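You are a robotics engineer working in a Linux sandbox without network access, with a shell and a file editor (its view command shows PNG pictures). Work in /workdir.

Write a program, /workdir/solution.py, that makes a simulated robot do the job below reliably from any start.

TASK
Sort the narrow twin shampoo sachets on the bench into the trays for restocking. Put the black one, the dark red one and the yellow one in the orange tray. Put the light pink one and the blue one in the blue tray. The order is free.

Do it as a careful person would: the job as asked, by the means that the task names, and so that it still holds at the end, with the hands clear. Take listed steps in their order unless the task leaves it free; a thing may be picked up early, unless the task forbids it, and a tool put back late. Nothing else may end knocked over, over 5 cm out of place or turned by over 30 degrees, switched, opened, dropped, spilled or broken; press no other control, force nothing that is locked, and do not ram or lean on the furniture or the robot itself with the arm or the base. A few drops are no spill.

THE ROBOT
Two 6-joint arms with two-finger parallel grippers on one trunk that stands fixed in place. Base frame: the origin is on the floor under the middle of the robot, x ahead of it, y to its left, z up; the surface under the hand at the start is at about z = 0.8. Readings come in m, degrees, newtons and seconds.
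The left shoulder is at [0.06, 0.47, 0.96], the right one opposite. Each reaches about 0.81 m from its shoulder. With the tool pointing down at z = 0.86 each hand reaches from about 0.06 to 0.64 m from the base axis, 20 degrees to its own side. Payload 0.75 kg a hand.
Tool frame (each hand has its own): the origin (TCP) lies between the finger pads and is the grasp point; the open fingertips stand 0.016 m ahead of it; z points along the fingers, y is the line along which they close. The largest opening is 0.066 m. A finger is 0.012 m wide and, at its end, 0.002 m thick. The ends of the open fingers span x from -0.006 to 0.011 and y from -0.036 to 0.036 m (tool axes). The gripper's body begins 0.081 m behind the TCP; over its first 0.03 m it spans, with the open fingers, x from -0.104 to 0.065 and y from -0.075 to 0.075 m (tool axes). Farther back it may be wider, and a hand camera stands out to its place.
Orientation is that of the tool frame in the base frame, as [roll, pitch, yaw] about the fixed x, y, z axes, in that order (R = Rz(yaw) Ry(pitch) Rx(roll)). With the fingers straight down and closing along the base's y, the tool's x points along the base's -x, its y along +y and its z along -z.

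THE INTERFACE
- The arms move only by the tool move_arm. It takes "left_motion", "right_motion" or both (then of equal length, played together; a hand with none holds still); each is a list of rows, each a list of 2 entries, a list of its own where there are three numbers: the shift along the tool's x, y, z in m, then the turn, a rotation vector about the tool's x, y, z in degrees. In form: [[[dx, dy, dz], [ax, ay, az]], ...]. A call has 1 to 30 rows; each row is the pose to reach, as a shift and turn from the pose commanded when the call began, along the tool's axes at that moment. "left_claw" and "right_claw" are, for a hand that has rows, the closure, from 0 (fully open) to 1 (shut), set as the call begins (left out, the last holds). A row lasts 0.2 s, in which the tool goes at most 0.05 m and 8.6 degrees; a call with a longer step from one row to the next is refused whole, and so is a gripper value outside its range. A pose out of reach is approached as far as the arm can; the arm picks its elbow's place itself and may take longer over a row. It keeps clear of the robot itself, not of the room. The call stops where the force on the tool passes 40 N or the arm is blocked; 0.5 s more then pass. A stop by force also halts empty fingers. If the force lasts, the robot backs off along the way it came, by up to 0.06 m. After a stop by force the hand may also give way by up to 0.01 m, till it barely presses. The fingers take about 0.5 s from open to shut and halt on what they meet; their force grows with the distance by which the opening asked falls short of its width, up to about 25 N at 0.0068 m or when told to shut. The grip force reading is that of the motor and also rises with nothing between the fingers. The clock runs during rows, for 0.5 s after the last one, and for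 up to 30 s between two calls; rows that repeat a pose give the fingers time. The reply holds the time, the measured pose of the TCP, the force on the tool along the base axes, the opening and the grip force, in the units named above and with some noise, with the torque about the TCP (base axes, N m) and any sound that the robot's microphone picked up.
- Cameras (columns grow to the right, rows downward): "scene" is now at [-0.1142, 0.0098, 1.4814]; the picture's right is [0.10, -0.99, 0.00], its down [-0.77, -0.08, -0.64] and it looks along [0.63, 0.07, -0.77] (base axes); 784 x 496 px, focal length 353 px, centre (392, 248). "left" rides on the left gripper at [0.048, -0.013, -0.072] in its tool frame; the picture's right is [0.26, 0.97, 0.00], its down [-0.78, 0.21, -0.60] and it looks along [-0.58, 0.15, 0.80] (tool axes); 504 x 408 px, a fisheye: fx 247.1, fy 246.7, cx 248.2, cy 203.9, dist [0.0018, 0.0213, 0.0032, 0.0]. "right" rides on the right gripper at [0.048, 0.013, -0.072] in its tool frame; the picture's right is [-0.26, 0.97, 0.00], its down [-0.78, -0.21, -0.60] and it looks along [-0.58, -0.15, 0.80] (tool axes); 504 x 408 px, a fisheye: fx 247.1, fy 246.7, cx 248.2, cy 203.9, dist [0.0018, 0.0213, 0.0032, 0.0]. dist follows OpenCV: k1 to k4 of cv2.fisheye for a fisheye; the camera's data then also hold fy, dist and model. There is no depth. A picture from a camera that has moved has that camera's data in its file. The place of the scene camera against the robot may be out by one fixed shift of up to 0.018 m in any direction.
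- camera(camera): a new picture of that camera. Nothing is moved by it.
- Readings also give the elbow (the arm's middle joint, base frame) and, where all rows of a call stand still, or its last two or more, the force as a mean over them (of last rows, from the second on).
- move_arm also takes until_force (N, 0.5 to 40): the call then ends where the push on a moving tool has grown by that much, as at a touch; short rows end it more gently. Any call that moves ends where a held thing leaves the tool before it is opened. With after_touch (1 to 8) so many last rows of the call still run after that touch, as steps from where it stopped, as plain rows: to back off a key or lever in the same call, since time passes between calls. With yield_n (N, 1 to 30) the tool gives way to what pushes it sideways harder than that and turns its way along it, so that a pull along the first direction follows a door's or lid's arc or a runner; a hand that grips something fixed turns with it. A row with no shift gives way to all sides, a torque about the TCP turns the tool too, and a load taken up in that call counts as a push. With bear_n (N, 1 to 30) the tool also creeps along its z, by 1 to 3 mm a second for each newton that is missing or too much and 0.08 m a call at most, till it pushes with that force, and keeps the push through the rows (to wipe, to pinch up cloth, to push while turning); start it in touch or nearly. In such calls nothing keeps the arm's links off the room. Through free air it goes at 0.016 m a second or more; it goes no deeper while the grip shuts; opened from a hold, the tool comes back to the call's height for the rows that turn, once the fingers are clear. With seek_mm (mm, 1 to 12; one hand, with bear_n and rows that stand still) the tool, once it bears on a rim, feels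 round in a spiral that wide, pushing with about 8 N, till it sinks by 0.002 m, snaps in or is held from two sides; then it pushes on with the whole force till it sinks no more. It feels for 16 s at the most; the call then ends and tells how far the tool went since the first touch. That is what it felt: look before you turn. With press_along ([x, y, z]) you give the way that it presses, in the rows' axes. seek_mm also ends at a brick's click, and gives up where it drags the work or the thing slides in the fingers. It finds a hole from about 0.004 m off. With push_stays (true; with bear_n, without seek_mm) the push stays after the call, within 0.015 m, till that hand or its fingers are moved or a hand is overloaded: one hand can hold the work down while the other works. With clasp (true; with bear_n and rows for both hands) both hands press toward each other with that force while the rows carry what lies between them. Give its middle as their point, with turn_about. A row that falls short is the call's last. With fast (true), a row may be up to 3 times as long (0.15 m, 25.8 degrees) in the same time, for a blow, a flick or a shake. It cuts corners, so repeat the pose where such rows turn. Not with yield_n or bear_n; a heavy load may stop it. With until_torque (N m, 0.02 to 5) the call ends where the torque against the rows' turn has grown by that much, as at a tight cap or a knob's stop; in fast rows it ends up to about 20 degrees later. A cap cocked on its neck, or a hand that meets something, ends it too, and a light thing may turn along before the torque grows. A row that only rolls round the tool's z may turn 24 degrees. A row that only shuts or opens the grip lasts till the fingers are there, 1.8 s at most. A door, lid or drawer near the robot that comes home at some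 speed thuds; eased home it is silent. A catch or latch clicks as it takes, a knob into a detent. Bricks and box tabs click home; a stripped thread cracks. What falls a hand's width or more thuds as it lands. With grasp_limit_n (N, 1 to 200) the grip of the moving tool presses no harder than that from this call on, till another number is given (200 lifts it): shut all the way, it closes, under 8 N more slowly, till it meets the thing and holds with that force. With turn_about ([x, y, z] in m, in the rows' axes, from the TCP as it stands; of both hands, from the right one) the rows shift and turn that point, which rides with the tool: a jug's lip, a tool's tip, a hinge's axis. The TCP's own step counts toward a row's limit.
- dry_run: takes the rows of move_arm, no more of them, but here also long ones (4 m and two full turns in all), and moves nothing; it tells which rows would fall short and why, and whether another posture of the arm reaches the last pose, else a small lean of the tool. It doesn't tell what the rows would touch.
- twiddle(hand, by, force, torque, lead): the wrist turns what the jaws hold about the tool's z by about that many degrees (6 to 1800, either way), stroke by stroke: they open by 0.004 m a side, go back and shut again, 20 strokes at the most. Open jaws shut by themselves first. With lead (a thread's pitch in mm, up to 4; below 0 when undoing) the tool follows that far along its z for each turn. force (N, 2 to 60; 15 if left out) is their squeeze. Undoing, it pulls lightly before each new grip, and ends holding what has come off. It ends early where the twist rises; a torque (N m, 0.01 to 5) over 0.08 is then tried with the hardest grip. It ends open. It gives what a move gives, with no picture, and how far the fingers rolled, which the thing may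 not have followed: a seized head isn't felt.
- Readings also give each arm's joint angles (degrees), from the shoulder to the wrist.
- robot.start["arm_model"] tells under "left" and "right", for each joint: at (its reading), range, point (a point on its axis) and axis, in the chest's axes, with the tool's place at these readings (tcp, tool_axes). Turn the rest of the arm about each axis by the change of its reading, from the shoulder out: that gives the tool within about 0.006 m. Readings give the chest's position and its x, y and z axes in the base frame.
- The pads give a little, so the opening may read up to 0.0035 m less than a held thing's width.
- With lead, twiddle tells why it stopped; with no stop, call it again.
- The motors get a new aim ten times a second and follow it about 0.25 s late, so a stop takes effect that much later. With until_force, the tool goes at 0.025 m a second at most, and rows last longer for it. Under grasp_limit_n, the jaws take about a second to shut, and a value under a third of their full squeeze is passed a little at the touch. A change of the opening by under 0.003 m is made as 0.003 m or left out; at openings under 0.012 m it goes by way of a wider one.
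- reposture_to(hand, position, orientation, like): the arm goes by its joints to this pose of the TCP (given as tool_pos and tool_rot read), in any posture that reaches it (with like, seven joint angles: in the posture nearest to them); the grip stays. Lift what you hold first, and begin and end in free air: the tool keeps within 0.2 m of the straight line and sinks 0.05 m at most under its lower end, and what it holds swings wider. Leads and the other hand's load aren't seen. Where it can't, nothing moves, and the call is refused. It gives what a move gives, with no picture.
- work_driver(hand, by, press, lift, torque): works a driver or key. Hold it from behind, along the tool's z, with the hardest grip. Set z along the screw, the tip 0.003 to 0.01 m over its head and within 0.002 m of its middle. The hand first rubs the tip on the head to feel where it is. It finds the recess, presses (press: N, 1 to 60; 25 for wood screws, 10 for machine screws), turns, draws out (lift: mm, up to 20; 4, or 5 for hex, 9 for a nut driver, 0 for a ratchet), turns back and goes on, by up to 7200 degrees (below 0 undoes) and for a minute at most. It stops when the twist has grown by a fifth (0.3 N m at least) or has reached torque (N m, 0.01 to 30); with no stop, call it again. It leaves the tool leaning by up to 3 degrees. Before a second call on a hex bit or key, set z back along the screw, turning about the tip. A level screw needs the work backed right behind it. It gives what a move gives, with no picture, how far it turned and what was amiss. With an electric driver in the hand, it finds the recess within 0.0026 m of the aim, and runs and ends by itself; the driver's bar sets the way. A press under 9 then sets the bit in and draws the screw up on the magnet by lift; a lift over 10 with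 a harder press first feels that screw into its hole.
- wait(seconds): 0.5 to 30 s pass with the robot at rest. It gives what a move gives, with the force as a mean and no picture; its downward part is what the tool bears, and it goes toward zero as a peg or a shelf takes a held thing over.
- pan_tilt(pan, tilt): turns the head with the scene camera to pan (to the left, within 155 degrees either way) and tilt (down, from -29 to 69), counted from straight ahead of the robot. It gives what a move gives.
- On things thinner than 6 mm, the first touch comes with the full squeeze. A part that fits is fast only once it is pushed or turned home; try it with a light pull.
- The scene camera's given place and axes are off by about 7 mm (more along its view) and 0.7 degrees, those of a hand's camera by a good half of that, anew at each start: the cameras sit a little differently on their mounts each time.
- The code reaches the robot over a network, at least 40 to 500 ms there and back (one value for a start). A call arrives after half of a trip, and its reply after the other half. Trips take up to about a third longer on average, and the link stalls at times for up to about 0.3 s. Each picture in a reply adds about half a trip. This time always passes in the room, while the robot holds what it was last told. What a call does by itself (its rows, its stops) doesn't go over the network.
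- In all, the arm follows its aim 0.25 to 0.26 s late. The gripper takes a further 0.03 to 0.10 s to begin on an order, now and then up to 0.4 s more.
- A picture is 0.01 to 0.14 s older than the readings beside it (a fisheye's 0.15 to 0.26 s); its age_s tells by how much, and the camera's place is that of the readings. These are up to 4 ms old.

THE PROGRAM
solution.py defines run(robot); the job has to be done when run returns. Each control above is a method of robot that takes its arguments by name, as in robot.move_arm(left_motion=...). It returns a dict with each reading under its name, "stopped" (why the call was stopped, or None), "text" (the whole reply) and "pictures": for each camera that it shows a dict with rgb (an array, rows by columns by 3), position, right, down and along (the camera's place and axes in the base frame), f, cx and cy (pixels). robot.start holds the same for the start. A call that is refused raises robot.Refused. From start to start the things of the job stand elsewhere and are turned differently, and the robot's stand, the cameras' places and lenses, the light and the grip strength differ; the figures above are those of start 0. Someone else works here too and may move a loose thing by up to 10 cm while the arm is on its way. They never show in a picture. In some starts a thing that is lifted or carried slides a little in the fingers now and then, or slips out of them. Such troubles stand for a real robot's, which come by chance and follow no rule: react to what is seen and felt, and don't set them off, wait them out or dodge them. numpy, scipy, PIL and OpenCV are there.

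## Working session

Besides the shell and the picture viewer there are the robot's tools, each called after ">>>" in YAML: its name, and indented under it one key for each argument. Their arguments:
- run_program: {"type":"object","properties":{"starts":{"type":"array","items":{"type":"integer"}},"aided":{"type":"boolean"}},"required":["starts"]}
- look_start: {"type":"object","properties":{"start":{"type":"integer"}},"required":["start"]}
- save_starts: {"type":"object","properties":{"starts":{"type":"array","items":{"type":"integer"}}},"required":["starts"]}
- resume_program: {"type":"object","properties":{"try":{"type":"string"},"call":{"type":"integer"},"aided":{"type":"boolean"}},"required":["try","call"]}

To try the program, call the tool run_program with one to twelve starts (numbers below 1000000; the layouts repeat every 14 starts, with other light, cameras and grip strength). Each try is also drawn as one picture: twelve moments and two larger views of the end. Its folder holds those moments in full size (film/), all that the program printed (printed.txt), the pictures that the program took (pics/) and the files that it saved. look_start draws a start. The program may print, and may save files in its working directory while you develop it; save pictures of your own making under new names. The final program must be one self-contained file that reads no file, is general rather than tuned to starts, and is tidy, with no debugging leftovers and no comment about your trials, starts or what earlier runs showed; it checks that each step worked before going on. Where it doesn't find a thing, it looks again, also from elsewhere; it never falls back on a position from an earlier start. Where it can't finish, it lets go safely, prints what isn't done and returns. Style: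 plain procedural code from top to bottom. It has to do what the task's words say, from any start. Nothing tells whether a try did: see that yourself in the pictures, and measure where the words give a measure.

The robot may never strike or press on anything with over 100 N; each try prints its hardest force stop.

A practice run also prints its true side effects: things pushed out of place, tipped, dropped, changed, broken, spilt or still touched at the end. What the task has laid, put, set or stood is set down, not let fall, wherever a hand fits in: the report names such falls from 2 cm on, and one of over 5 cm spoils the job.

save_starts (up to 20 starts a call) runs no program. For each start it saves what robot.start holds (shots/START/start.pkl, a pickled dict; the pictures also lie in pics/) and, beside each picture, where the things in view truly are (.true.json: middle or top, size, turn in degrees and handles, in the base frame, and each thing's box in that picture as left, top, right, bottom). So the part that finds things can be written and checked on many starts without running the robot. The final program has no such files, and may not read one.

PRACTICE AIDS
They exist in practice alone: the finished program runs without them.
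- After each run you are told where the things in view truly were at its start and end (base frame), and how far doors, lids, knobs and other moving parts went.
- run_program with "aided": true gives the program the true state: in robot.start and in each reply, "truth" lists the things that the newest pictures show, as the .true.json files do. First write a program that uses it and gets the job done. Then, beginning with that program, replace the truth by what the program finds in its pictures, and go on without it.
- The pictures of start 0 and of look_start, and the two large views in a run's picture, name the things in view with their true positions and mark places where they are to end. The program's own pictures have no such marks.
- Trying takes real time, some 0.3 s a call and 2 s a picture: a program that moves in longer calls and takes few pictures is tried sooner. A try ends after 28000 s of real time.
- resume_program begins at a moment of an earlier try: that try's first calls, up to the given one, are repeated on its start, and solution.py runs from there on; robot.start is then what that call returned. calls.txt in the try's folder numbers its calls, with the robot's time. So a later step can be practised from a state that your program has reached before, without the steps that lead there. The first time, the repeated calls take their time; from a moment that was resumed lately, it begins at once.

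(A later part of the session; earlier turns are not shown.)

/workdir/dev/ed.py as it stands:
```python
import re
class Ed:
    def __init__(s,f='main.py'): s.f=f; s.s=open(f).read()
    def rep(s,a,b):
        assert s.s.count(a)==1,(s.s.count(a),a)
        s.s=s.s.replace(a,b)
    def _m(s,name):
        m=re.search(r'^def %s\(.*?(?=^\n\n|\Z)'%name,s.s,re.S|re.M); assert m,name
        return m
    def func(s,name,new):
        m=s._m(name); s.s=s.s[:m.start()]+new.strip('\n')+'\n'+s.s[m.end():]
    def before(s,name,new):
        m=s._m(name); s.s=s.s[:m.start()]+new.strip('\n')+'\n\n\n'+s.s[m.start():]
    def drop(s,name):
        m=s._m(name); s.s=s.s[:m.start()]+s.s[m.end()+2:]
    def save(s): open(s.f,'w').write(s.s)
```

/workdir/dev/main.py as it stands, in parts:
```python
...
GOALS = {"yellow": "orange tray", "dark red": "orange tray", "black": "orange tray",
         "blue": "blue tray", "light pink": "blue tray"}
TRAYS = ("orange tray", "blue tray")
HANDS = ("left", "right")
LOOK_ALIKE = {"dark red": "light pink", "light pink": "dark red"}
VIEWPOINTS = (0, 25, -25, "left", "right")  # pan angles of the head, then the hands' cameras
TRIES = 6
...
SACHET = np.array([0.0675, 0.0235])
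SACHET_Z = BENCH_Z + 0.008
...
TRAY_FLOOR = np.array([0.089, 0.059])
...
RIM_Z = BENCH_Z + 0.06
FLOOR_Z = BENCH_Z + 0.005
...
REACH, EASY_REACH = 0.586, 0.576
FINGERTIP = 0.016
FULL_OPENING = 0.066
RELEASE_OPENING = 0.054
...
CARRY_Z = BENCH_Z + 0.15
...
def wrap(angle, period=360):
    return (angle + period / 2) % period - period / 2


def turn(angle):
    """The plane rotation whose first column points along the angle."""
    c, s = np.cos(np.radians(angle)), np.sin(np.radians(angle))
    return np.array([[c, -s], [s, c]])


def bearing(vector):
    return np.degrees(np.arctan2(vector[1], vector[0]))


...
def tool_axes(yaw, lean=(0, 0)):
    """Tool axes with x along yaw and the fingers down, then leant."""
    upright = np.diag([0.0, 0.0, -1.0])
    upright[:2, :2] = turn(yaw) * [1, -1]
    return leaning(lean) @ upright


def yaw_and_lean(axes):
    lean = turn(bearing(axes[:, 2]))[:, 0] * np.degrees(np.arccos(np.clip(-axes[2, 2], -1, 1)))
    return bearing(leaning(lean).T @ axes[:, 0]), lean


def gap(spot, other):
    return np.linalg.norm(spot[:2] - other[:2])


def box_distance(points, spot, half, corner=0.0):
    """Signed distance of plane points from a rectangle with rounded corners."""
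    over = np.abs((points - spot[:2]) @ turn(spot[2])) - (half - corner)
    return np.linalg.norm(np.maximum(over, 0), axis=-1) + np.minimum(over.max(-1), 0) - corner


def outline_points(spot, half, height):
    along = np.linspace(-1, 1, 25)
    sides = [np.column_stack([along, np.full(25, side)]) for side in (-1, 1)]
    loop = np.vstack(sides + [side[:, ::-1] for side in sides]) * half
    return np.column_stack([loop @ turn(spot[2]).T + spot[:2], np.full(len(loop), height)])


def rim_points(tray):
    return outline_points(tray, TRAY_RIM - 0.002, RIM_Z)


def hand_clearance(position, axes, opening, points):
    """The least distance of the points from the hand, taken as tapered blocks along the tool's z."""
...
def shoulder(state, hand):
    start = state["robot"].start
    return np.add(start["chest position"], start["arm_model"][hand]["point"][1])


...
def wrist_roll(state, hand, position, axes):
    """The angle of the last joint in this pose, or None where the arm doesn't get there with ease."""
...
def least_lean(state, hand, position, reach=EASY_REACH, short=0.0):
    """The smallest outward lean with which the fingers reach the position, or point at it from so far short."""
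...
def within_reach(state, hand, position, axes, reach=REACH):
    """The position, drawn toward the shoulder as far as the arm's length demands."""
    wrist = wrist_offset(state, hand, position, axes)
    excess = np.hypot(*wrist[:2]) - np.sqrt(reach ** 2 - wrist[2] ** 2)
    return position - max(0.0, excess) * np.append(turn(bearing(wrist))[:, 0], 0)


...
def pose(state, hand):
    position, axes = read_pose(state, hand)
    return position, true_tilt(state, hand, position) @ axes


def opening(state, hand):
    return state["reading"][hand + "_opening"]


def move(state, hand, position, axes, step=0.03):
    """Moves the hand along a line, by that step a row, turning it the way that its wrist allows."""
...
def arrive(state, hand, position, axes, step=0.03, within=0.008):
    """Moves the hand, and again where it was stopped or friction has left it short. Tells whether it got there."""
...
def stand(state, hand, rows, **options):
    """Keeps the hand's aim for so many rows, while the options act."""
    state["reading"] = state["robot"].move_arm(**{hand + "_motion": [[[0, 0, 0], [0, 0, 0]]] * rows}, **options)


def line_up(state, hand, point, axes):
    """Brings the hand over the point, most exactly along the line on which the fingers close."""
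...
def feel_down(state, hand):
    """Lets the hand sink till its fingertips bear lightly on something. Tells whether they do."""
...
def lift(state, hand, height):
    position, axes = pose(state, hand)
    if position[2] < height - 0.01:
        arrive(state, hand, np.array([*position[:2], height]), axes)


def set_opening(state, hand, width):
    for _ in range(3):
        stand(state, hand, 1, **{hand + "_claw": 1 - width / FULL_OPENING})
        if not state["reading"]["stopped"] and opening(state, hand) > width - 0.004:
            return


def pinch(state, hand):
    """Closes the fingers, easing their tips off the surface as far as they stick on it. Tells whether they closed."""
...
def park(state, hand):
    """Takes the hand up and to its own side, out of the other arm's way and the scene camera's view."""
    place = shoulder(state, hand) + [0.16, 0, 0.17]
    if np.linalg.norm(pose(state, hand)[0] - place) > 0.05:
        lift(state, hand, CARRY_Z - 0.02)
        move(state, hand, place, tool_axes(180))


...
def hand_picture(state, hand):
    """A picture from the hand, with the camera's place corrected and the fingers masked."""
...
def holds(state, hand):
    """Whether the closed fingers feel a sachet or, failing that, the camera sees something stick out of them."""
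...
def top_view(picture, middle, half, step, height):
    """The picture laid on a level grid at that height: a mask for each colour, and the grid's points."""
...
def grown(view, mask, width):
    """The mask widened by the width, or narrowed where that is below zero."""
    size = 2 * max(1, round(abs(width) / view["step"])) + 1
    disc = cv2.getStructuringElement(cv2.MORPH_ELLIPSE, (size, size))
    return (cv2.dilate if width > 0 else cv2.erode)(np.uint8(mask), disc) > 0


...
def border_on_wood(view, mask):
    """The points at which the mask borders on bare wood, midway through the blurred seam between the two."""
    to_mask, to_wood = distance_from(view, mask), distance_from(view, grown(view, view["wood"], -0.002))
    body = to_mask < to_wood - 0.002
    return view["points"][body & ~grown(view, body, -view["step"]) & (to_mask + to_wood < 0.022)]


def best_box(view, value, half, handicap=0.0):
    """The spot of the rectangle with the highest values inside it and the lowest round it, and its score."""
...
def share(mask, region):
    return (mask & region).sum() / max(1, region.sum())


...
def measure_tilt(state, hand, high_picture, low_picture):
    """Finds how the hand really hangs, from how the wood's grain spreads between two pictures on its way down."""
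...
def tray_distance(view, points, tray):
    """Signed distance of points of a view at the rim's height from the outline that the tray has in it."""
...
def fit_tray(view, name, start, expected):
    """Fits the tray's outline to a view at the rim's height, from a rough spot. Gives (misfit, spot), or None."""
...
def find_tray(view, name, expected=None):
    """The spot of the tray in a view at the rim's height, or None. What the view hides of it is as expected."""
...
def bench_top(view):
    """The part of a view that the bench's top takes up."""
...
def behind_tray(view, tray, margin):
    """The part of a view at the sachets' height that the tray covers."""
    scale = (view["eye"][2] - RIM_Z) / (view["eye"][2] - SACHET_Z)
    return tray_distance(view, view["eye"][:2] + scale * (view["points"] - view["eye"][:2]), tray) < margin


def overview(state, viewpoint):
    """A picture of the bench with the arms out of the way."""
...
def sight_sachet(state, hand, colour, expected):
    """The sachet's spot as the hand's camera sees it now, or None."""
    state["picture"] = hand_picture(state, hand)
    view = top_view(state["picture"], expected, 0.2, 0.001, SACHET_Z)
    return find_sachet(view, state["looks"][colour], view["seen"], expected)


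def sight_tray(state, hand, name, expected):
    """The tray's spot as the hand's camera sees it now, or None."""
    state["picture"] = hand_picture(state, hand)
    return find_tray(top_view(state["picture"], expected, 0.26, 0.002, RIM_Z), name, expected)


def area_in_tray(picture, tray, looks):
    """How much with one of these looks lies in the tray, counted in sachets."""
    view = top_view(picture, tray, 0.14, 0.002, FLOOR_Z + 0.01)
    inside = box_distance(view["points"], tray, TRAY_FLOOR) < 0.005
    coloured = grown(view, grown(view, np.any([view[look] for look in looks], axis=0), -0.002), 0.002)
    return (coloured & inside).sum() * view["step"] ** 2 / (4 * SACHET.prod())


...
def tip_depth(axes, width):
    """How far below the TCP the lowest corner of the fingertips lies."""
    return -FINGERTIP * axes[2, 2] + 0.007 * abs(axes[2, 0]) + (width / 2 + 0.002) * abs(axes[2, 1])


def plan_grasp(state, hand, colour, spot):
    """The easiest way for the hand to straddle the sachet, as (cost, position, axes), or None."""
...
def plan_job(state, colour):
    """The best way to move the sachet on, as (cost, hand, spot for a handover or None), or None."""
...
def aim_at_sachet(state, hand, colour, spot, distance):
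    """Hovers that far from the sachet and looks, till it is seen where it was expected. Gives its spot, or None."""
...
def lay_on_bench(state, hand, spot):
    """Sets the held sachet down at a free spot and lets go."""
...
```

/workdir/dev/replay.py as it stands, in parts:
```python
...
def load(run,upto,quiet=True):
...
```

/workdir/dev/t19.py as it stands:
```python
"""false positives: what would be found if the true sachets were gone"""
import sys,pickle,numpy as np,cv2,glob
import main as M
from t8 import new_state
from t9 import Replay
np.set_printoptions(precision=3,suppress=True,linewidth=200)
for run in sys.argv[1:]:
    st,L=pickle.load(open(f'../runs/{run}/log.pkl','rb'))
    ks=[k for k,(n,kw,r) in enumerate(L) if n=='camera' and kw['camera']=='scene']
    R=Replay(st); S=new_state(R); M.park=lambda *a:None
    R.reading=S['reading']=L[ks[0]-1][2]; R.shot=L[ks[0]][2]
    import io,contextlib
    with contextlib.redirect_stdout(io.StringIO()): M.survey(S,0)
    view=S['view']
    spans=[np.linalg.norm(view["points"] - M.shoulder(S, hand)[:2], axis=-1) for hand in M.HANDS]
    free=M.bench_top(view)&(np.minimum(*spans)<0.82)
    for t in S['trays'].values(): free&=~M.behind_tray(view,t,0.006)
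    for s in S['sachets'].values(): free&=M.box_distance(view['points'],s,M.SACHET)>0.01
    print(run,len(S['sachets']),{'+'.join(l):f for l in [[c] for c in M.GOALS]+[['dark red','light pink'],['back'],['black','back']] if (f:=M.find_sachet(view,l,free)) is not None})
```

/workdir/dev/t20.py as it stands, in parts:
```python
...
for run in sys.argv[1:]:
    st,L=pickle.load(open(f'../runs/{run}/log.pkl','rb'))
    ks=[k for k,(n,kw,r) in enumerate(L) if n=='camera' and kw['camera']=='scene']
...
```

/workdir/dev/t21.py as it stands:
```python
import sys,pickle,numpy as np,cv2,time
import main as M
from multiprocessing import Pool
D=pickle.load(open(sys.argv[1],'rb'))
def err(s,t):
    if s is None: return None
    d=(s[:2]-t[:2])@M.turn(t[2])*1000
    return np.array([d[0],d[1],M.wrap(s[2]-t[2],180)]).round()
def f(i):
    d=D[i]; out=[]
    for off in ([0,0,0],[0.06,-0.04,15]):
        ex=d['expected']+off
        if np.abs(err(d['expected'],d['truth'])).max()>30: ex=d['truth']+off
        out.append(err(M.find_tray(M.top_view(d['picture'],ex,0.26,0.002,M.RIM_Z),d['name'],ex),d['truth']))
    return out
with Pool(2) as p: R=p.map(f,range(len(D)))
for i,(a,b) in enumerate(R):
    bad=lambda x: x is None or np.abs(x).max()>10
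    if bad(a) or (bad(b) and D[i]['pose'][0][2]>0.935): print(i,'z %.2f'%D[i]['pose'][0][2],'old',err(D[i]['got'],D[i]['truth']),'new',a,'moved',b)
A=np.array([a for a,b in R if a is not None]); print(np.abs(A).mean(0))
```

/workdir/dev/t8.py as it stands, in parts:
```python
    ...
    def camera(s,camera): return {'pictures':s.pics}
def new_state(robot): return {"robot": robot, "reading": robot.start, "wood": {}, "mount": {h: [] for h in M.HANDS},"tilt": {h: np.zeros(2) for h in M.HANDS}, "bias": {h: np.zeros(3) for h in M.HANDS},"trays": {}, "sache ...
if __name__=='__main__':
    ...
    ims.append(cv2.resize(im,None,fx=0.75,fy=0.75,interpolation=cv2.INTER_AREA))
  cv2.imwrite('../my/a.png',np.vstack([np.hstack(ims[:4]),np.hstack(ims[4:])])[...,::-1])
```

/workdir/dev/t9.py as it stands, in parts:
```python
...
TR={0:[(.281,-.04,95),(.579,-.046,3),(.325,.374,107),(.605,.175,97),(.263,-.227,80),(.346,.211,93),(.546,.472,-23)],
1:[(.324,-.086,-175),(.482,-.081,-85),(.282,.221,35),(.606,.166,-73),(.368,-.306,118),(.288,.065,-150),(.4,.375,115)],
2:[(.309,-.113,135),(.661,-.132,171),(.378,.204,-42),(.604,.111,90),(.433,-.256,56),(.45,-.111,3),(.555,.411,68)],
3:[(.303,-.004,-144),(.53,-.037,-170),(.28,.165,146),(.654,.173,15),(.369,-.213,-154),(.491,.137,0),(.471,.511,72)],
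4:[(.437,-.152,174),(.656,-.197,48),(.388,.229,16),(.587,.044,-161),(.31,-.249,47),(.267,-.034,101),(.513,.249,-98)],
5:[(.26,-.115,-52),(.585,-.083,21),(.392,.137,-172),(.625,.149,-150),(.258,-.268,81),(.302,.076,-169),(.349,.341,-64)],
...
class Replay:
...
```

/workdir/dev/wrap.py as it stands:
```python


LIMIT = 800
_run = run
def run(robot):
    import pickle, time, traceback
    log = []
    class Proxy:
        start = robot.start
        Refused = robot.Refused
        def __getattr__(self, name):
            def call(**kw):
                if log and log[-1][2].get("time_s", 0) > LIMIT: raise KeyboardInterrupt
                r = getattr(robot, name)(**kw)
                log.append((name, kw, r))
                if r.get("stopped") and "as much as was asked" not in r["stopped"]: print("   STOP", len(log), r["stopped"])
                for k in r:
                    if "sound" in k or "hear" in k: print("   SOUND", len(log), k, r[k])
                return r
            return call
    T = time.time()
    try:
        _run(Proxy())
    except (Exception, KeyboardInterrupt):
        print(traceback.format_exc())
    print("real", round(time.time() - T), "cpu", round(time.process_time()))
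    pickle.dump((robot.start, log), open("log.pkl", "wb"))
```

```bash
cd /workdir/dev; cat > /tmp/edit2.py <<'E'
from ed import Ed
e=Ed()
e.rep('''    return np.minimum(np.abs(tray_distance(view, border, fit) - fit[3]), 0.008).sum() + 5 * gap(fit, expected), fit[:3]
''','''    misfit = np.minimum(np.abs(tray_distance(view, border, fit) - fit[3]), 0.008).sum()
    return misfit + 5 * gap(fit, expected) + 0.003 * skew(fit, expected), fit[:3]
''')
e.rep('''    expected = rough if expected is None else expected
    fits = [fit for start in (rough, rough + [0, 0, 90], expected)
            if (fit := fit_tray(view, name, start, expected)) is not None]
''','''    starts = [rough, rough + [0, 0, 90]] + ([] if expected is None else [expected])
    fits = [fit_tray(view, name, start, start if expected is None else expected) for start in starts]
    fits = [fit for fit in fits if fit is not None]
''')
e.before('box_distance','''
def skew(spot, other):
    return abs(wrap(spot[2] - other[2], 180))
''')
e.func('fit_sachet','''
def fit_sachet(view, body, spot):
    """Refines a rough spot so that an outline follows the border of the sachet's body, which may lie folded."""
    border = border_on_wood(view, grown(view, grown(view, body, 0.003), -0.003))
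    border = border[box_distance(border, spot, SACHET) < 0.012]
    fits = [least_squares(lambda q: np.concatenate([box_distance(border, q[:3], q[3:]), 2 * (q[3:] - size),
                                                    0.3 * (q[:2] - spot[:2])]),
                          np.append(spot, size), loss="soft_l1", f_scale=0.002, x_scale=[0.001, 0.001, 1, 0.001, 0.001])
            for size in (SACHET, SACHET * [1, 0.5])]
    return fits[int(fits[1].cost < 0.7 * fits[0].cost)].x[:3]
''')
e.func('find_sachet','''
def find_sachet(view, looks, allowed, expected=None):
    """The spot of a sachet with one of these looks in the allowed part of a view at its height, or None."""
    coloured = np.any([view[look] for look in looks], axis=0)
    coloured &= ~grown(view, grown(view, coloured, -0.036), 0.04)  # too wide for a sachet
    own = coloured & allowed
    ground = view["wood"] | view["orange tray"] | view["blue tray"]
    handicap = 0 if expected is None else np.minimum(np.linalg.norm(view["points"] - expected[:2], axis=-1), 0.12)
    for _ in range(4):
        body = own | (view["pale"] & grown(view, own, 0.02))
        spot, score = best_box(view, 0.3 * own + 0.7 * body - 0.5 * view["wood"], SACHET, handicap)
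        if score < 0.45:
            return None
        distance = box_distance(view["points"], spot, SACHET)
        inside, round_it = distance < 0, (distance > 0.005) & (distance < 0.02) & view["seen"]
        if (share(own, inside) > 0.15 and share(view["purple"], inside) < 0.1
                and share(ground, round_it) > 0.4 and share(coloured, round_it) < 0.25):
            return fit_sachet(view, body, spot)
        own &= distance > 0.02
    return None
''')
e.func('survey','''
def searches(state, covered):
    """What to look for, the surest first: (colour, the looks that it may have, where it may lie)."""
    on_bench = ~np.any([np.zeros_like(state["view"]["seen"]), *covered.values()], axis=0)
    done = state["done"]
    waiting = sorted((colour for colour in GOALS if colour not in done), key=lambda colour: colour in state["handled"])
    moved = [colour for colour in waiting if colour in state["handled"]]
    return ([(colour, [colour] + [name for name in done if name == LOOK_ALIKE.get(colour)], on_bench)
             for colour in waiting]
            + [(colour, [colour], on_bench) for colour in done]
            + [(colour, [colour, "back"], on_bench & ~state["grey things"]) for colour in moved]
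            + [(colour, [colour], ~on_bench & ~covered[GOALS[colour]]) for colour in moved])


def survey(state, viewpoint):
    """Looks over the bench for the trays, and for the sachets that lie outside their own."""
    picture = overview(state, viewpoint)
    middle, half = (0.48, 0.0), (0.42, 0.75)
    view = top_view(picture, middle, half, 0.003, RIM_Z)
    for name in TRAYS:
        tray = find_tray(view, name, state["trays"].get(name))
        if tray is not None:
            state["trays"][name] = tray
    view = state["view"] = top_view(picture, middle, half, 0.0025, SACHET_Z)
    spans = [np.linalg.norm(view["points"] - shoulder(state, hand)[:2], axis=-1) for hand in HANDS]
    free = bench_top(view) & (np.minimum(*spans) < 0.82)
    covered = {name: behind_tray(view, tray, 0.006) for name, tray in state["trays"].items()}
    found = {}
    for colour, looks, where in searches(state, covered):
        spot = None if colour in found else find_sachet(view, looks, free & where, state["sachets"].get(colour))
        if spot is not None:
            found[colour], state["looks"][colour] = spot, looks
            free &= box_distance(view["points"], spot, SACHET) > 0.005
    state["sachets"] = found
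    state["done"] = [colour for colour in state["done"] if colour not in found]
    state.setdefault("grey things", grown(view, grown(view, view["back"] & free, -0.005), 0.025))
    print("survey", viewpoint, {k: v.round(3).tolist() for k, v in {**state["trays"], **found}.items()}, {k: v for k, v in state["looks"].items() if "back" in v})
''')
e.rep('''    bias, far_off = state["bias"][hand], np.zeros((1, 3))
    rims = np.vstack([far_off] + [rim_points(tray + bias) for tray in state["trays"].values()])
    others = np.vstack([far_off] + [outline_points(other + bias, SACHET * size, SACHET_Z) for size in (1, 0.5)
''','''    shift, far_off = bias(state, hand), np.zeros((1, 3))
    rims = np.vstack([far_off] + [rim_points(tray + shift) for tray in state["trays"].values()])
    others = np.vstack([far_off] + [outline_points(other + shift, SACHET * size, SACHET_Z) for size in (1, 0.5)
''')
e.before('tip_depth','''
def bias(state, hand):
    """How far this hand's camera sees things from where the surveys have them."""
    return np.append(np.median(state["offsets"][hand] or [[0, 0]], axis=0), 0)


def note_offset(state, hand, seen, surveyed):
    """Learns the bias from a thing seen both ways, unless it has been moved in between."""
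    if gap(seen, surveyed) < 0.03:
        state["offsets"][hand].append(seen[:2] - surveyed[:2])
''')
e.func('plan_release','''
def plan_release(state, hand, tray, pile=0, overhang=0.0):
    """Where the hand best lets go in the tray, as (cost, position, axes), or None.

    The tray holds a pile of so many sachets, and the held one's middle lies by the overhang along the tool's x.
    """
    rim = rim_points(tray)
    floor = FLOOR_Z + 0.010 + 0.007 * pile
    shifts = (0, -0.008, 0.008, -0.016, 0.016)
    best = None
    for along, across, askew, flip in product(shifts, shifts, (0, -10, 10), (0, 180)):
        yaw = tray[2] + askew + flip
        point = tray[:2] + turn(tray[2]) @ [along, across] - overhang * turn(yaw)[:, 0]
        slack = (TRAY_FLOOR - np.abs([along, across]) - np.abs(turn(askew)) @ SACHET).min()
        lean = least_lean(state, hand, np.append(point, floor + 0.03), REACH)
        axes = tool_axes(yaw, lean)
        for rise in (0, 0.006, 0.012, 0.02, 0.03):
            position = np.append(point, floor + rise + tip_depth(axes, RELEASE_OPENING))
            cost = (600 * (position[2] - floor - FINGERTIP) + 100 * np.hypot(along, across) + 0.1 * abs(askew)
                    + np.interp(np.linalg.norm(lean), [0, 36, 90], [0, 3.6, 200]) + 1500 * max(0, 0.01 - slack))
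            if best is not None and cost > best[0]:
                break
            roll = wrist_roll(state, hand, within_reach(state, hand, position, axes), axes)
            if roll is None:
                break
            room = min(hand_clearance(position + [0, 0, up], axes, RELEASE_OPENING, rim) for up in (0, 0.025))
            cost += 0.03 * abs(roll) + 1500 * max(0, 0.01 - room)
            if room > -0.003 and (best is None or cost < best[0]):
                best = (cost, position, axes)
    return best
''')
e.rep('''state["sachets"][colour] + state["bias"][hand]) for hand in HANDS}
    releases = {hand: plan_release(state, hand, tray + state["bias"][hand], 0) for hand in HANDS}
''','''state["sachets"][colour] + bias(state, hand)) for hand in HANDS}
    releases = {hand: plan_release(state, hand, tray + bias(state, hand)) for hand in HANDS}
''')
e.rep('''(gap(spot, expected) < 0.02 and abs(wrap(spot[2] - expected[2], 180)) < 10)''','''(gap(spot, expected) < 0.02 and skew(spot, expected) < 10)''')
e.func('pick','''
def pick(state, hand, colour):
    """Pinches the sachet and lifts it. Tells whether the hand has got it."""
    rough = state["sachets"][colour]
    spot = aim_at_sachet(state, hand, colour, rough + bias(state, hand), 0.12)
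    if spot is None:
        return False
    high_picture = state["picture"]
    spot = aim_at_sachet(state, hand, colour, spot, 0.04)
    if spot is None:
        return False
    measure_tilt(state, hand, high_picture, state["picture"])

    for _ in range(3):
        spot = aim_at_sachet(state, hand, colour, spot, 0.03)
        plan = None if spot is None else plan_grasp(state, hand, colour, spot)
        if plan is None:
            return False
        note_offset(state, hand, spot, rough)
        _, position, axes = plan
        line_up(state, hand, position[:2], axes)
        move(state, hand, position + [0, 0, 0.01], axes, 0.01)
        touched = feel_down(state, hand)
        seen = sight_sachet(state, hand, colour, spot)
        if seen is not None:
            spot = seen
            along, across = (spot[:2] - pose(state, hand)[0][:2]) @ turn(yaw_and_lean(axes)[0])
            print(f"  {colour}: at the touch z {pose(state, hand)[0][2]:.4f}, off {along:.4f} {across:.4f}, tilt {state['tilt'][hand].round(1)}")
            if touched and abs(along) < 0.04 and abs(across) < 0.008:
                state["handled"].add(colour)
                state["origin"], state["overhang"] = spot, along
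                if pinch(state, hand):
                    lift(state, hand, CARRY_Z)
                    return holds(state, hand)
                set_opening(state, hand, FULL_OPENING)
        lift(state, hand, position[2] + 0.045)
    return False
''')
e.func('hover_by_tray','''
def look_at_tray(state, hand, name, tray, yaw):
    """Hovers with the tray's near end in the camera's view. Gives the tray's spot, or None."""
    aim = np.append(tray[:2] + 0.06 * turn(yaw)[:, 0], RIM_Z)
    lean = max(least_lean(state, hand, aim, short=0.11), least_lean(state, hand, np.append(tray[:2], RIM_Z), REACH),
               key=np.linalg.norm)
    axes = tool_axes(yaw, lean)
    position = aim - 0.11 * axes[:, 2]
    position[2] = max(position[2], CARRY_Z)
    lift(state, hand, RIM_Z + 0.05)
    arrive(state, hand, within_reach(state, hand, position, axes, EASY_REACH), axes)
    return sight_tray(state, hand, name, tray)
''')
e.func('place','''
def place(state, hand, name):
    """Carries the held sachet into the tray and lets go there. Tells whether it did."""
    tray = state["trays"][name] + bias(state, hand)
    pile = sum(GOALS[colour] == name for colour in state["done"])
    plan = plan_release(state, hand, tray, pile, state["overhang"])
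    for _ in range(5):
        if plan is None or not holds(state, hand):
            return False
        expected, tray = tray, look_at_tray(state, hand, name, tray, yaw_and_lean(plan[2])[0])
        print("  tray", None if tray is None else tray.round(4))
        if tray is None or not holds(state, hand):
            return False
        plan = plan_release(state, hand, tray, pile, state["overhang"])
        if plan is None or gap(tray, expected) > 0.03 or skew(tray, expected) > 10:
            continue
        note_offset(state, hand, tray, state["trays"][name])

        _, position, axes = plan
        above = np.append(position[:2], RIM_Z + 0.06)
        above_axes = tool_axes(yaw_and_lean(axes)[0], least_lean(state, hand, above))
        arrive(state, hand, above, above_axes)
        close = sight_tray(state, hand, name, tray)  # from here only its long sides show
        print("  close", None if close is None else close.round(4))
        sideways = turn(tray[2])[:, 1]
        drift = 0.0 if close is None else (close - tray)[:2] @ sideways
        if abs(drift) > 0.015:
            tray = close
            continue
        position = position + np.append(drift * sideways, 0)
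        line_up(state, hand, position[:2], above_axes)
        move(state, hand, position + [0, 0, 0.03], axes, 0.01)
        arrive(state, hand, position, axes, 0.008, 0.004)
        miss = pose(state, hand)[0] - position
        print("  release", round(plan[0], 1), position.round(4), miss.round(4), np.round(yaw_and_lean(axes)[1]), state["reading"][hand + "_finger_force"])
        down = np.linalg.norm(miss) < 0.015
        if down:
            set_opening(state, hand, RELEASE_OPENING)
            stand(state, hand, 3)
        arrive(state, hand, above, above_axes)
        if down:
            return True
    return False
''')
e.func('lies_in_tray','''
def lies_in_tray(state, hand, colour):
    """Looks with the empty hand whether the sachet lies in its tray."""
    name = GOALS[colour]
    tray = state["trays"][name] + bias(state, hand)
    plan = plan_release(state, hand, tray)
    if plan is None:
        return False
    set_opening(state, hand, FULL_OPENING)
    tray = look_at_tray(state, hand, name, tray, yaw_and_lean(plan[2])[0])
    if tray is None:
        return False
    print("  in tray", {look: round(float(area_in_tray(state["picture"], tray, [look])), 2) for look in [*GOALS, "back"]})
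    return area_in_tray(state["picture"], tray, [colour]) > 0.25
''')
e.func('next_job','''
def next_job(state):
    """Looks, if need be from several places, for a sachet that can be moved on: (colour, hand, handover), or None."""
    tries = state["tries"]
    for viewpoint in VIEWPOINTS:
        survey(state, viewpoint)
        jobs = [(job[0] + 20 * tries[colour], colour, *job[1:]) for colour in state["sachets"]
                if tries[colour] < TRIES and (job := plan_job(state, colour)) is not None]
        if jobs:
            return min(jobs, key=lambda job: job[0])[1:]
        if len(state["done"]) == len(GOALS):
            break
    return None
''')
e.func('sort_sachets','''
def sort_sachets(state):
    while (job := next_job(state)) is not None:
        colour, hand, handover = job
        state["tries"][colour] += 1
        print(job, state["reading"]["time_s"])
        got_it = pick(state, hand, colour)
        if got_it and handover is not None:
            lay_on_bench(state, hand, handover + bias(state, hand))
        elif got_it:
            if not place(state, hand, GOALS[colour]) and holds(state, hand):
                lay_on_bench(state, hand, state["origin"])
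            elif lies_in_tray(state, hand, colour):
                state["done"].append(colour)
        if opening(state, hand) < FULL_OPENING - 0.002:
            set_opening(state, hand, FULL_OPENING)
''')
e.func('run','''
def run(robot):
    state = {"robot": robot, "reading": robot.start, "wood": {}, "tilt": {hand: np.zeros(2) for hand in HANDS},
             "mount": {hand: [] for hand in HANDS}, "offsets": {hand: [] for hand in HANDS},
             "trays": {}, "sachets": {}, "looks": {}, "tries": dict.fromkeys(GOALS, 0), "handled": set(), "done": []}
    for hand in HANDS:
        hand_picture(state, hand)
    sort_sachets(state)
    for hand in HANDS:
        park(state, hand)
    for colour, goal in GOALS.items():
        if colour not in state["done"]:
            print(f"Not done: the {colour} sachet isn't seen in the {goal}.")
''')
e.save()
E
PYTHONPATH=. python3 /tmp/edit2.py; grep -n '"bias"' main.py; sed -i 's/"bias": {h: np.zeros(3) for h in M.HANDS}/"offsets": {h: [] for h in M.HANDS}/' t8.py; python3 t19.py 010_start{12,24} 009_start2; OMP_NUM_THREADS=1 python3 t21.py /tmp/trays010.pkl
```

```text
010_start12 5 {'black': array([ 0.15 , -0.573, 89.072]), 'back': array([ 0.773, -0.418, 89.967]), 'black+back': array([ 0.773, -0.418, 89.967])}
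010_start24 5 {'back': array([ 0.811, -0.298, 96.173]), 'black+back': array([ 0.811, -0.298, 96.173])}
009_start2 5 {'back': array([ 0.668, -0.582, -3.82 ]), 'black+back': array([ 0.668, -0.582, -3.82 ])}
79 z 0.92 old [54. -3. -0.] new [54. -3. -0.] moved [54. -3. -0.]
82 z 0.92 old [50. -2.  1.] new [44. -2.  1.] moved [50. -2.  1.]
85 z 0.92 old [55. -4.  0.] new [54. -4.  0.] moved [55. -3.  1.]
91 z 0.96 old [12. -5.  1.] new [12. -5.  1.] moved [13. -5.  1.]
92 z 0.97 old [48.  1. -2.] new [ 5.  3. -2.] moved [47.  1. -2.]
94 z 0.97 old [44.  1. -2.] new [-1.  3. -2.] moved [39.  2. -2.]
96 z 0.96 old [41. -0. -2.] new [ 0.  1. -2.] moved [39. -0. -2.]
98 z 0.92 old [-12.  -1.  -1.] new [-11.  -1.  -1.] moved [-9. -1. -1.]
100 z 0.97 old [-10.   1.  -2.] new [-9.  1. -2.] moved [12.  0. -2.]
[4.312 2.912 1.52 ]
```

```bash
cd /workdir/dev; cat > /tmp/edit3.py <<'E'
from ed import Ed
e=Ed()
e.func('searches','''
def searches(state, on_bench, covered):
    """What to look for, the surest first: (colour, the looks that it may have, where it may lie)."""
    done, bare = state["done"], on_bench & ~state.get("clutter", np.False_)
    moved = [colour for colour in GOALS if colour in state["handled"] and colour not in done]
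    looks = {colour: [colour] + [name for name in done if name == LOOK_ALIKE.get(colour)] for colour in GOALS}
    return ([(colour, looks[colour], on_bench) for colour in GOALS if colour not in state["handled"]]
            + [(colour, looks[colour], bare) for colour in moved]
            + [(colour, [colour], bare) for colour in done]
            + [(colour, [colour, "back"], bare) for colour in moved]
            + [(colour, [colour], ~on_bench & ~covered[GOALS[colour]]) for colour in moved])
''')
e.rep('''    found = {}
    for colour, looks, where in searches(state, covered):
''','''    on_bench = ~np.any([np.zeros_like(free), *covered.values()], axis=0)
    found = {}
    for colour, looks, where in searches(state, on_bench, covered):
''')
e.rep('''    state.setdefault("grey things", grown(view, grown(view, view["back"] & free, -0.005), 0.025))
''','''    if "clutter" not in state:
        other_things = on_bench & ~view["wood"] & ~taken
        state["clutter"] = grown(view, grown(view, other_things, -0.008), 0.028)
''')
e.rep('''    found = {}
    for colour, looks, where in searches(state, on_bench, covered):
        spot = None if colour in found else find_sachet(view, looks, free & where, state["sachets"].get(colour))
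        if spot is not None:
            found[colour], state["looks"][colour] = spot, looks
            free &= box_distance(view["points"], spot, SACHET) > 0.005
''','''    found, taken = {}, np.zeros_like(near)
    for colour, looks, where in searches(state, on_bench, covered):
        if colour not in found:
            spot = find_sachet(view, looks, near & where & ~taken, state["sachets"].get(colour))
            if spot is not None:
                found[colour], state["looks"][colour] = spot, looks
                taken |= box_distance(view["points"], spot, SACHET) < 0.005
''')
e.rep('''    free = bench_top(view) & (np.minimum(*spans) < 0.82)
''','''    near = bench_top(view) & (np.minimum(*spans) < 0.82)
''')
e.rep('''np.zeros_like(free), *covered''','''np.zeros_like(near), *covered''')
e.save()
E
PYTHONPATH=. python3 /tmp/edit3.py; cat > t22.py <<'E'
"""replay only the surveys of a run: first and last, with everything marked handled"""
import sys,pickle,numpy as np,cv2,time
import main as M
from t8 import new_state
from t9 import Replay
ims=[]
for run in sys.argv[1:]:
    st,L=pickle.load(open(f'../runs/{run}/log.pkl','rb'))
    ks=[k for k,(n,kw,r) in enumerate(L) if n=='camera' and kw['camera']=='scene']
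    R=Replay(st); S=new_state(R); M.park=lambda *a:None
    for k in (ks[0],ks[-1]):
        R.reading=S['reading']=L[k-1][2]; R.shot=L[k][2]; t0=time.time()
        M.survey(S,0); S['handled']=set(M.GOALS); print(round(time.time()-t0,1))
    v=S['view']; im=np.uint8(np.clip(128+100*v['light'],0,255))[...,None].repeat(3,2); im[S['clutter'],2]=255; ims.append(im[::-1,::-1])
cv2.imwrite('../my/a.png',np.vstack([np.hstack(ims[i:i+2]) for i in range(0,len(ims),2)]))
E
python3 t22.py 010_start{12,23} 011_start24 009_start2
```

```text
survey 0 {'orange tray': [0.599, 0.099, 96.999], 'blue tray': [0.554, -0.115, 0.185], 'yellow': [0.424, 0.286, 62.9], 'dark red': [0.403, 0.097, 58.671], 'black': [0.265, 0.082, 141.932], 'blue': [0.251, -0.096, 91.545], 'light pink': [0.298, -0.409, 76.815]} {}
2.8
survey 0 {'orange tray': [0.599, 0.099, 97.116], 'blue tray': [0.554, -0.115, 0.148], 'blue': [0.257, -0.107, 110.936]} {}
5.2
survey 0 {'orange tray': [0.545, 0.087, 269.54], 'blue tray': [0.69, -0.165, 88.964], 'yellow': [0.429, 0.342, 1.072], 'dark red': [0.35, 0.236, 145.749], 'black': [0.272, -0.003, 3.878], 'blue': [0.475, -0.174, 78.138], 'light pink': [0.426, -0.445, 91.779]} {}
2.7
survey 0 {'orange tray': [0.546, 0.089, 269.694], 'blue tray': [0.696, -0.165, 90.01], 'yellow': [0.427, 0.332, 3.157]} {}
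5.0
survey 0 {'orange tray': [0.648, 0.196, 244.491], 'blue tray': [0.602, -0.053, 166.421], 'yellow': [0.486, 0.458, 147.814], 'dark red': [0.323, 0.349, 42.078], 'black': [0.433, 0.173, 114.758], 'blue': [0.341, 0.038, 102.986], 'light pink': [0.396, -0.266, 110.341]} {}
2.6
survey 0 {'orange tray': [0.649, 0.196, 244.644], 'blue tray': [0.602, -0.053, 166.469], 'yellow': [0.486, 0.458, 147.655], 'dark red': [0.317, 0.355, 27.884], 'black': [0.439, 0.176, 104.636], 'blue': [0.339, 0.036, 102.048], 'light pink': [0.481, -0.235, 128.08]} {'light pink': ['light pink', 'back']}
3.0
survey 0 {'orange tray': [0.642, 0.098, 90.504], 'blue tray': [0.705, -0.158, 170.429], 'yellow': [0.583, 0.412, 161.847], 'dark red': [0.398, 0.193, 47.617], 'black': [0.477, -0.131, 94.364], 'blue': [0.326, -0.136, 43.886], 'light pink': [0.453, -0.283, 145.368]} {}
2.5
survey 0 {'orange tray': [0.642, 0.1, 90.064], 'blue tray': [0.71, -0.159, 170.615]} {}
5.8
```

View /workdir/my/a.png

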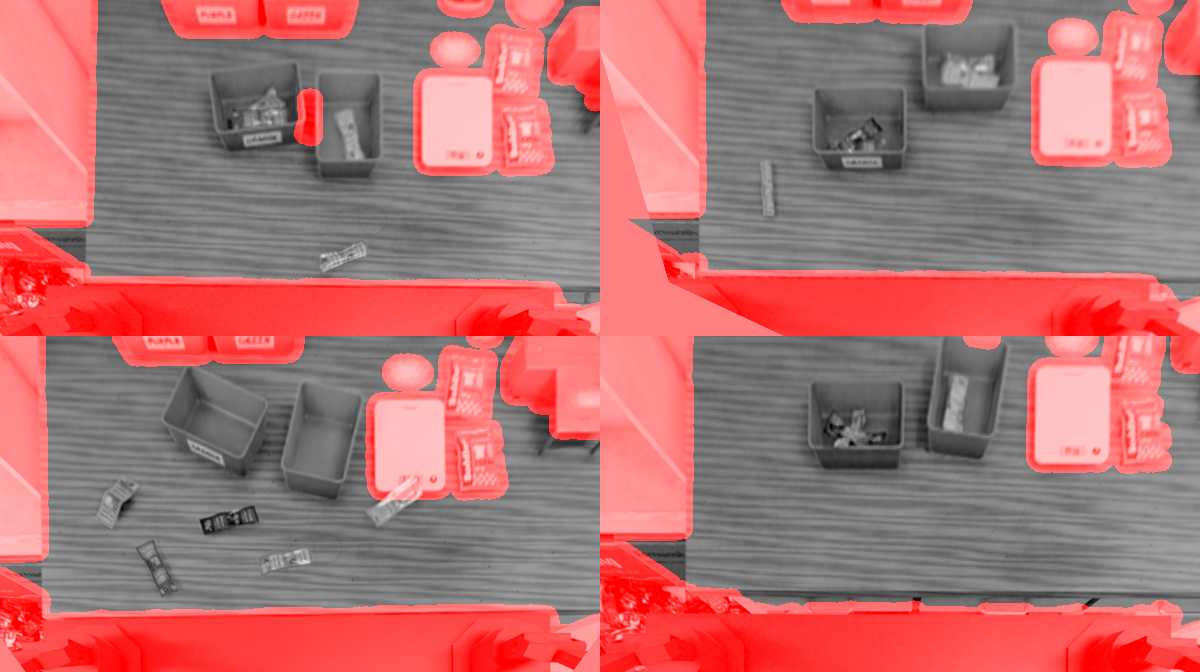

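```bash
cd /workdir/dev; cat > /tmp/edit4.py <<'E'
from ed import Ed
e=Ed()
e.func('bias','''
def bias(state):
    """How far the hands' cameras see things from where the surveys have them."""
    return np.append(np.median(state["offsets"] or [[0, 0]], axis=0), 0)
''')
e.func('note_offset','''
def note_offset(state, seen, surveyed):
    """Learns the bias from a thing seen both ways, unless it has been moved in between."""
    if gap(seen, surveyed) < 0.055:
        state["offsets"].append(seen[:2] - surveyed[:2])
''')
e.s=e.s.replace('bias(state, hand)','bias(state)')
e.rep('''        note_offset(state, hand, spot, rough)
''','')
e.rep('''    measure_tilt(state, hand, high_picture, state["picture"])
''','''    note_offset(state, spot, rough)
    measure_tilt(state, hand, high_picture, state["picture"])
''')
e.before('plan_handover','''
def plan_approach(state, hand, name):
    """The release as far as the surveys tell. A tray that seems just out of reach may stand a little nearer."""
    tray = state["trays"][name] + bias(state)
    inward = np.append(turn(bearing(shoulder(state, hand) - tray))[:, 0], 0)
    for doubt in (0, 0.03, 0.06):
        plan = plan_release(state, hand, tray + doubt * inward)
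        if plan is not None:
            return plan[0] + 3000 * doubt, *plan[1:]
    return None
''')
e.rep('''    tray = state["trays"].get(GOALS[colour])
    if tray is None:
        return None
    grasps''','''    if GOALS[colour] not in state["trays"]:
        return None
    grasps''')
e.rep('''plan_release(state, hand, tray + bias(state)) for hand in HANDS}''','''plan_approach(state, hand, GOALS[colour]) for hand in HANDS}''')
e.rep('''    plan = plan_release(state, hand, tray, pile, state["overhang"])
    for _ in range(5):''','''    plan = plan_approach(state, hand, name)
    for _ in range(5):''')
e.rep('''        plan = plan_release(state, hand, tray, pile, state["overhang"])
        if plan is None or gap(tray, expected) > 0.03 or skew(tray, expected) > 10:
            continue
        note_offset(state, hand, tray, state["trays"][name])
''','''        note_offset(state, tray, state["trays"][name])
        plan = plan_release(state, hand, tray, pile, state["overhang"])
        if plan is None or gap(tray, expected) > 0.03 or skew(tray, expected) > 10:
            continue
''')
e.rep('''    tray = state["trays"][name] + bias(state)
    plan = plan_release(state, hand, tray)
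    if plan is None:
        return False
    set_opening(state, hand, FULL_OPENING)
    tray = look_at_tray(state, hand, name, tray, yaw_and_lean(plan[2])[0])
''','''    plan = plan_approach(state, hand, name)
    if plan is None:
        return False
    set_opening(state, hand, FULL_OPENING)
    tray = look_at_tray(state, hand, name, state["trays"][name] + bias(state), yaw_and_lean(plan[2])[0])
''')
e.rep('''"offsets": {hand: [] for hand in HANDS},''','''"offsets": [],''')
e.save()
E
PYTHONPATH=. python3 /tmp/edit4.py; sed -i 's/"offsets": {h: \[\] for h in M.HANDS}/"offsets": []/' t8.py; cat > t23.py <<'E'
import pickle,numpy as np,time
import main as M
from t8 import new_state
from t9 import Replay,TR
np.set_printoptions(precision=3,suppress=True,linewidth=200)
st,L=pickle.load(open('../runs/010_start18/log.pkl','rb'))
S=new_state(Replay(st))
T=[np.array(TR[k][i],float) for k in TR for i in (1,3)]+[np.array([x,y,a],float) for x,y in((0.64,0),(0.68,0),(0.72,-0.1)) for a in (0,40,90,130)]
for tray in T:
    out=str(tray)
    for h in M.HANDS:
        t0=time.time(); p=M.plan_release(S,h,tray)
        if p is None: out+=' | none %.1fs'%(time.time()-t0); continue
        y,l=M.yaw_and_lean(p[2]); uv=(p[1][:2]-tray[:2])@M.turn(tray[2])
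        out+=' | %s cost %.0f z %.3f uv %s lean %s roll %.0f room %.0f'%(h[0],p[0],p[1][2],(uv*1000).round(),(l@M.turn(y)).round(),M.wrist_roll(S,h,M.within_reach(S,h,p[1],p[2]),p[2]),1000*M.hand_clearance(p[1],p[2],M.RELEASE_OPENING,M.rim_points(tray)))
    print(out)
E
python3 t23.py
```

```text
[ 0.579 -0.046  3.   ] | l cost 58 z 0.874 uv [-16.  16.] lean [-26.  29.] roll 48 room 4 | r cost 10 z 0.839 uv [-8.  8.] lean [-20. -15.] roll -37 room 13
[ 0.605  0.175 97.   ] | l cost 6 z 0.836 uv [0. 0.] lean [-7. -9.] roll -55 room 11 | none 0.0s
[  0.482  -0.081 -85.   ] | l cost 14 z 0.840 uv [-8.  8.] lean [-27. -18.] roll -33 room 8 | r cost 2 z 0.831 uv [0. 0.] lean [0. 0.] roll 52 room 19
[  0.606   0.166 -73.   ] | l cost 6 z 0.836 uv [0. 0.] lean [-9. -9.] roll -44 room 11 | none 0.0s
[  0.661  -0.132 171.   ] | none 0.0s | r cost 14 z 0.841 uv [ 8. -8.] lean [-25. -20.] roll -39 room 8
[ 0.604  0.111 90.   ] | l cost 10 z 0.840 uv [ 8. -8.] lean [-11. -18.] roll -58 room 12 | none 0.0s
[   0.53    -0.037 -170.   ] | l cost 20 z 0.851 uv [ 8. 16.] lean [-19.  30.] roll 58 room 9 | r cost 6 z 0.837 uv [0. 0.] lean [-14.  -9.] roll -33 room 10
[ 0.654  0.173 15.   ] | l cost 10 z 0.840 uv [-8. -8.] lean [-18.  16.] roll 43 room 13 | none 0.0s
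[ 0.656 -0.197 48.   ] | none 0.0s | r cost 6 z 0.836 uv [0. 0.] lean [-20.   9.] roll 23 room 10
[   0.587    0.044 -161.   ] | l cost 15 z 0.843 uv [ 8. 16.] lean [-16.  27.] roll 59 room 10 | r cost 62 z 0.870 uv [16. -0.] lean [-39. -19.] roll -26 room 10
[ 0.585 -0.083 21.   ] | l cost 122 z 0.878 uv [-16.  16.] lean [-10.  50.] roll 78 room -2 | r cost 5 z 0.835 uv [0. 0.] lean [-20.  -6.] roll -15 room 12
[   0.625    0.149 -150.   ] | l cost 11 z 0.840 uv [8. 8.] lean [-10.  18.] roll 61 room 12 | none 0.0s
[ 0.66  -0.076 14.   ] | none 0.0s | r cost 30 z 0.858 uv [-16.  -0.] lean [-34. -12.] roll -20 room 11
[  0.618   0.123 176.   ] | l cost 8 z 0.836 uv [8. 8.] lean [-20.   7.] roll 19 room 12 | none 0.0s
[ 0.596 -0.349 -7.   ] | none 0.0s | r cost 1 z 0.831 uv [0. 0.] lean [0. 0.] roll -20 room 19
[  0.561  -0.107 165.   ] | l cost 112 z 0.872 uv [ 16. -16.] lean [-43.  28.] roll 34 room -2 | r cost 6 z 0.836 uv [0. 0.] lean [-7. -9.] roll -51 room 11
[   0.627   -0.177 -177.   ] | none 0.0s | r cost 5 z 0.836 uv [0. 0.] lean [-15.  -7.] roll -24 room 11
[  0.591   0.058 -83.   ] | l cost 11 z 0.841 uv [-8.  8.] lean [-18. -19.] roll -46 room 10 | r cost 89 z 0.876 uv [ 16. -16.] lean [-27.  36.] roll 52 room -0
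[ 0.67  -0.168 91.   ] | none 0.0s | r cost 16 z 0.844 uv [ -8. -16.] lean [-13.  30.] roll 66 room 9
[  0.527   0.079 -90.   ] | l cost 5 z 0.835 uv [0. 0.] lean [-5. -6.] roll -50 room 13 | r cost 42 z 0.872 uv [  8. -16.] lean [-28.  24.] roll 40 room 5
[  0.588  -0.067 -14.   ] | l cost 93 z 0.871 uv [-16.  16.] lean [ 40. -24.] roll -149 room 1 | r cost 11 z 0.841 uv [-8.  8.] lean [-15. -20.] roll -52 room 10
[   0.639    0.179 -116.   ] | l cost 11 z 0.841 uv [-0.  8.] lean [ -0. -22.] roll -89 room 10 | none 0.0s
[  0.615  -0.065 -96.   ] | none 0.0s | r cost 17 z 0.849 uv [ 8. 16.] lean [-22.  25.] roll 49 room 12
[ 0.571  0.158 -7.   ] | l cost 2 z 0.833 uv [0. 0.] lean [-5.  2.] roll 24 room 16 | none 0.0s
[0.64 0.   0.  ] | l cost 83 z 0.873 uv [-16.  16.] lean [-34.  28.] roll 39 room -0 | r cost 84 z 0.873 uv [-16. -16.] lean [-34. -28.] roll -39 room -0
[ 0.64  0.   40.  ] | l cost 86 z 0.878 uv [-8. 16.] lean [  8. -45.] roll -101 room 1 | r cost 72 z 0.861 uv [-16.   8.] lean [-46.   0.] roll 0 room 7
[ 0.64  0.   90.  ] | l cost 84 z 0.875 uv [16. 16.] lean [-28. -34.] roll -51 room 0 | r cost 84 z 0.875 uv [-16.  16.] lean [-28.  34.] roll 51 room 0
[  0.64   0.   130.  ] | l cost 75 z 0.865 uv [16.  8.] lean [-45.  -8.] roll -11 room 6 | r cost 78 z 0.859 uv [ 8. 16.] lean [ -0. -46.] roll -90 room -0
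[0.68 0.   0.  ] | none 0.0s | none 0.0s
[ 0.68  0.   40.  ] | none 0.0s | none 0.0s
[ 0.68  0.   90.  ] | none 0.0s | none 0.0s
[  0.68   0.   130.  ] | none 0.0s | none 0.0s
[ 0.72 -0.1   0.  ] | none 0.0s | r cost 101 z 0.871 uv [-16. -16.] lean [-42. -23.] roll -29 room -3
[ 0.72 -0.1  40.  ] | none 0.0s | r cost 95 z 0.865 uv [-16.   8.] lean [-49.   9.] roll 10 room 3
[ 0.72 -0.1  90.  ] | none 0.0s | r cost 107 z 0.877 uv [-16.  16.] lean [ 23. -42.] roll -119 room -2
[  0.72  -0.1  130.  ] | none 0.0s | r cost 107 z 0.878 uv [ 8. 16.] lean [ 9. 49.] roll 100 room -2
```

```bash
cd /workdir/dev; cat main.py wrap.py > ../solution.py; python3 -c "import ast;ast.parse(open('../solution.py').read())"; python3 -m pyflakes ../solution.py 2>/dev/null | head
```

```text
(no output)
```

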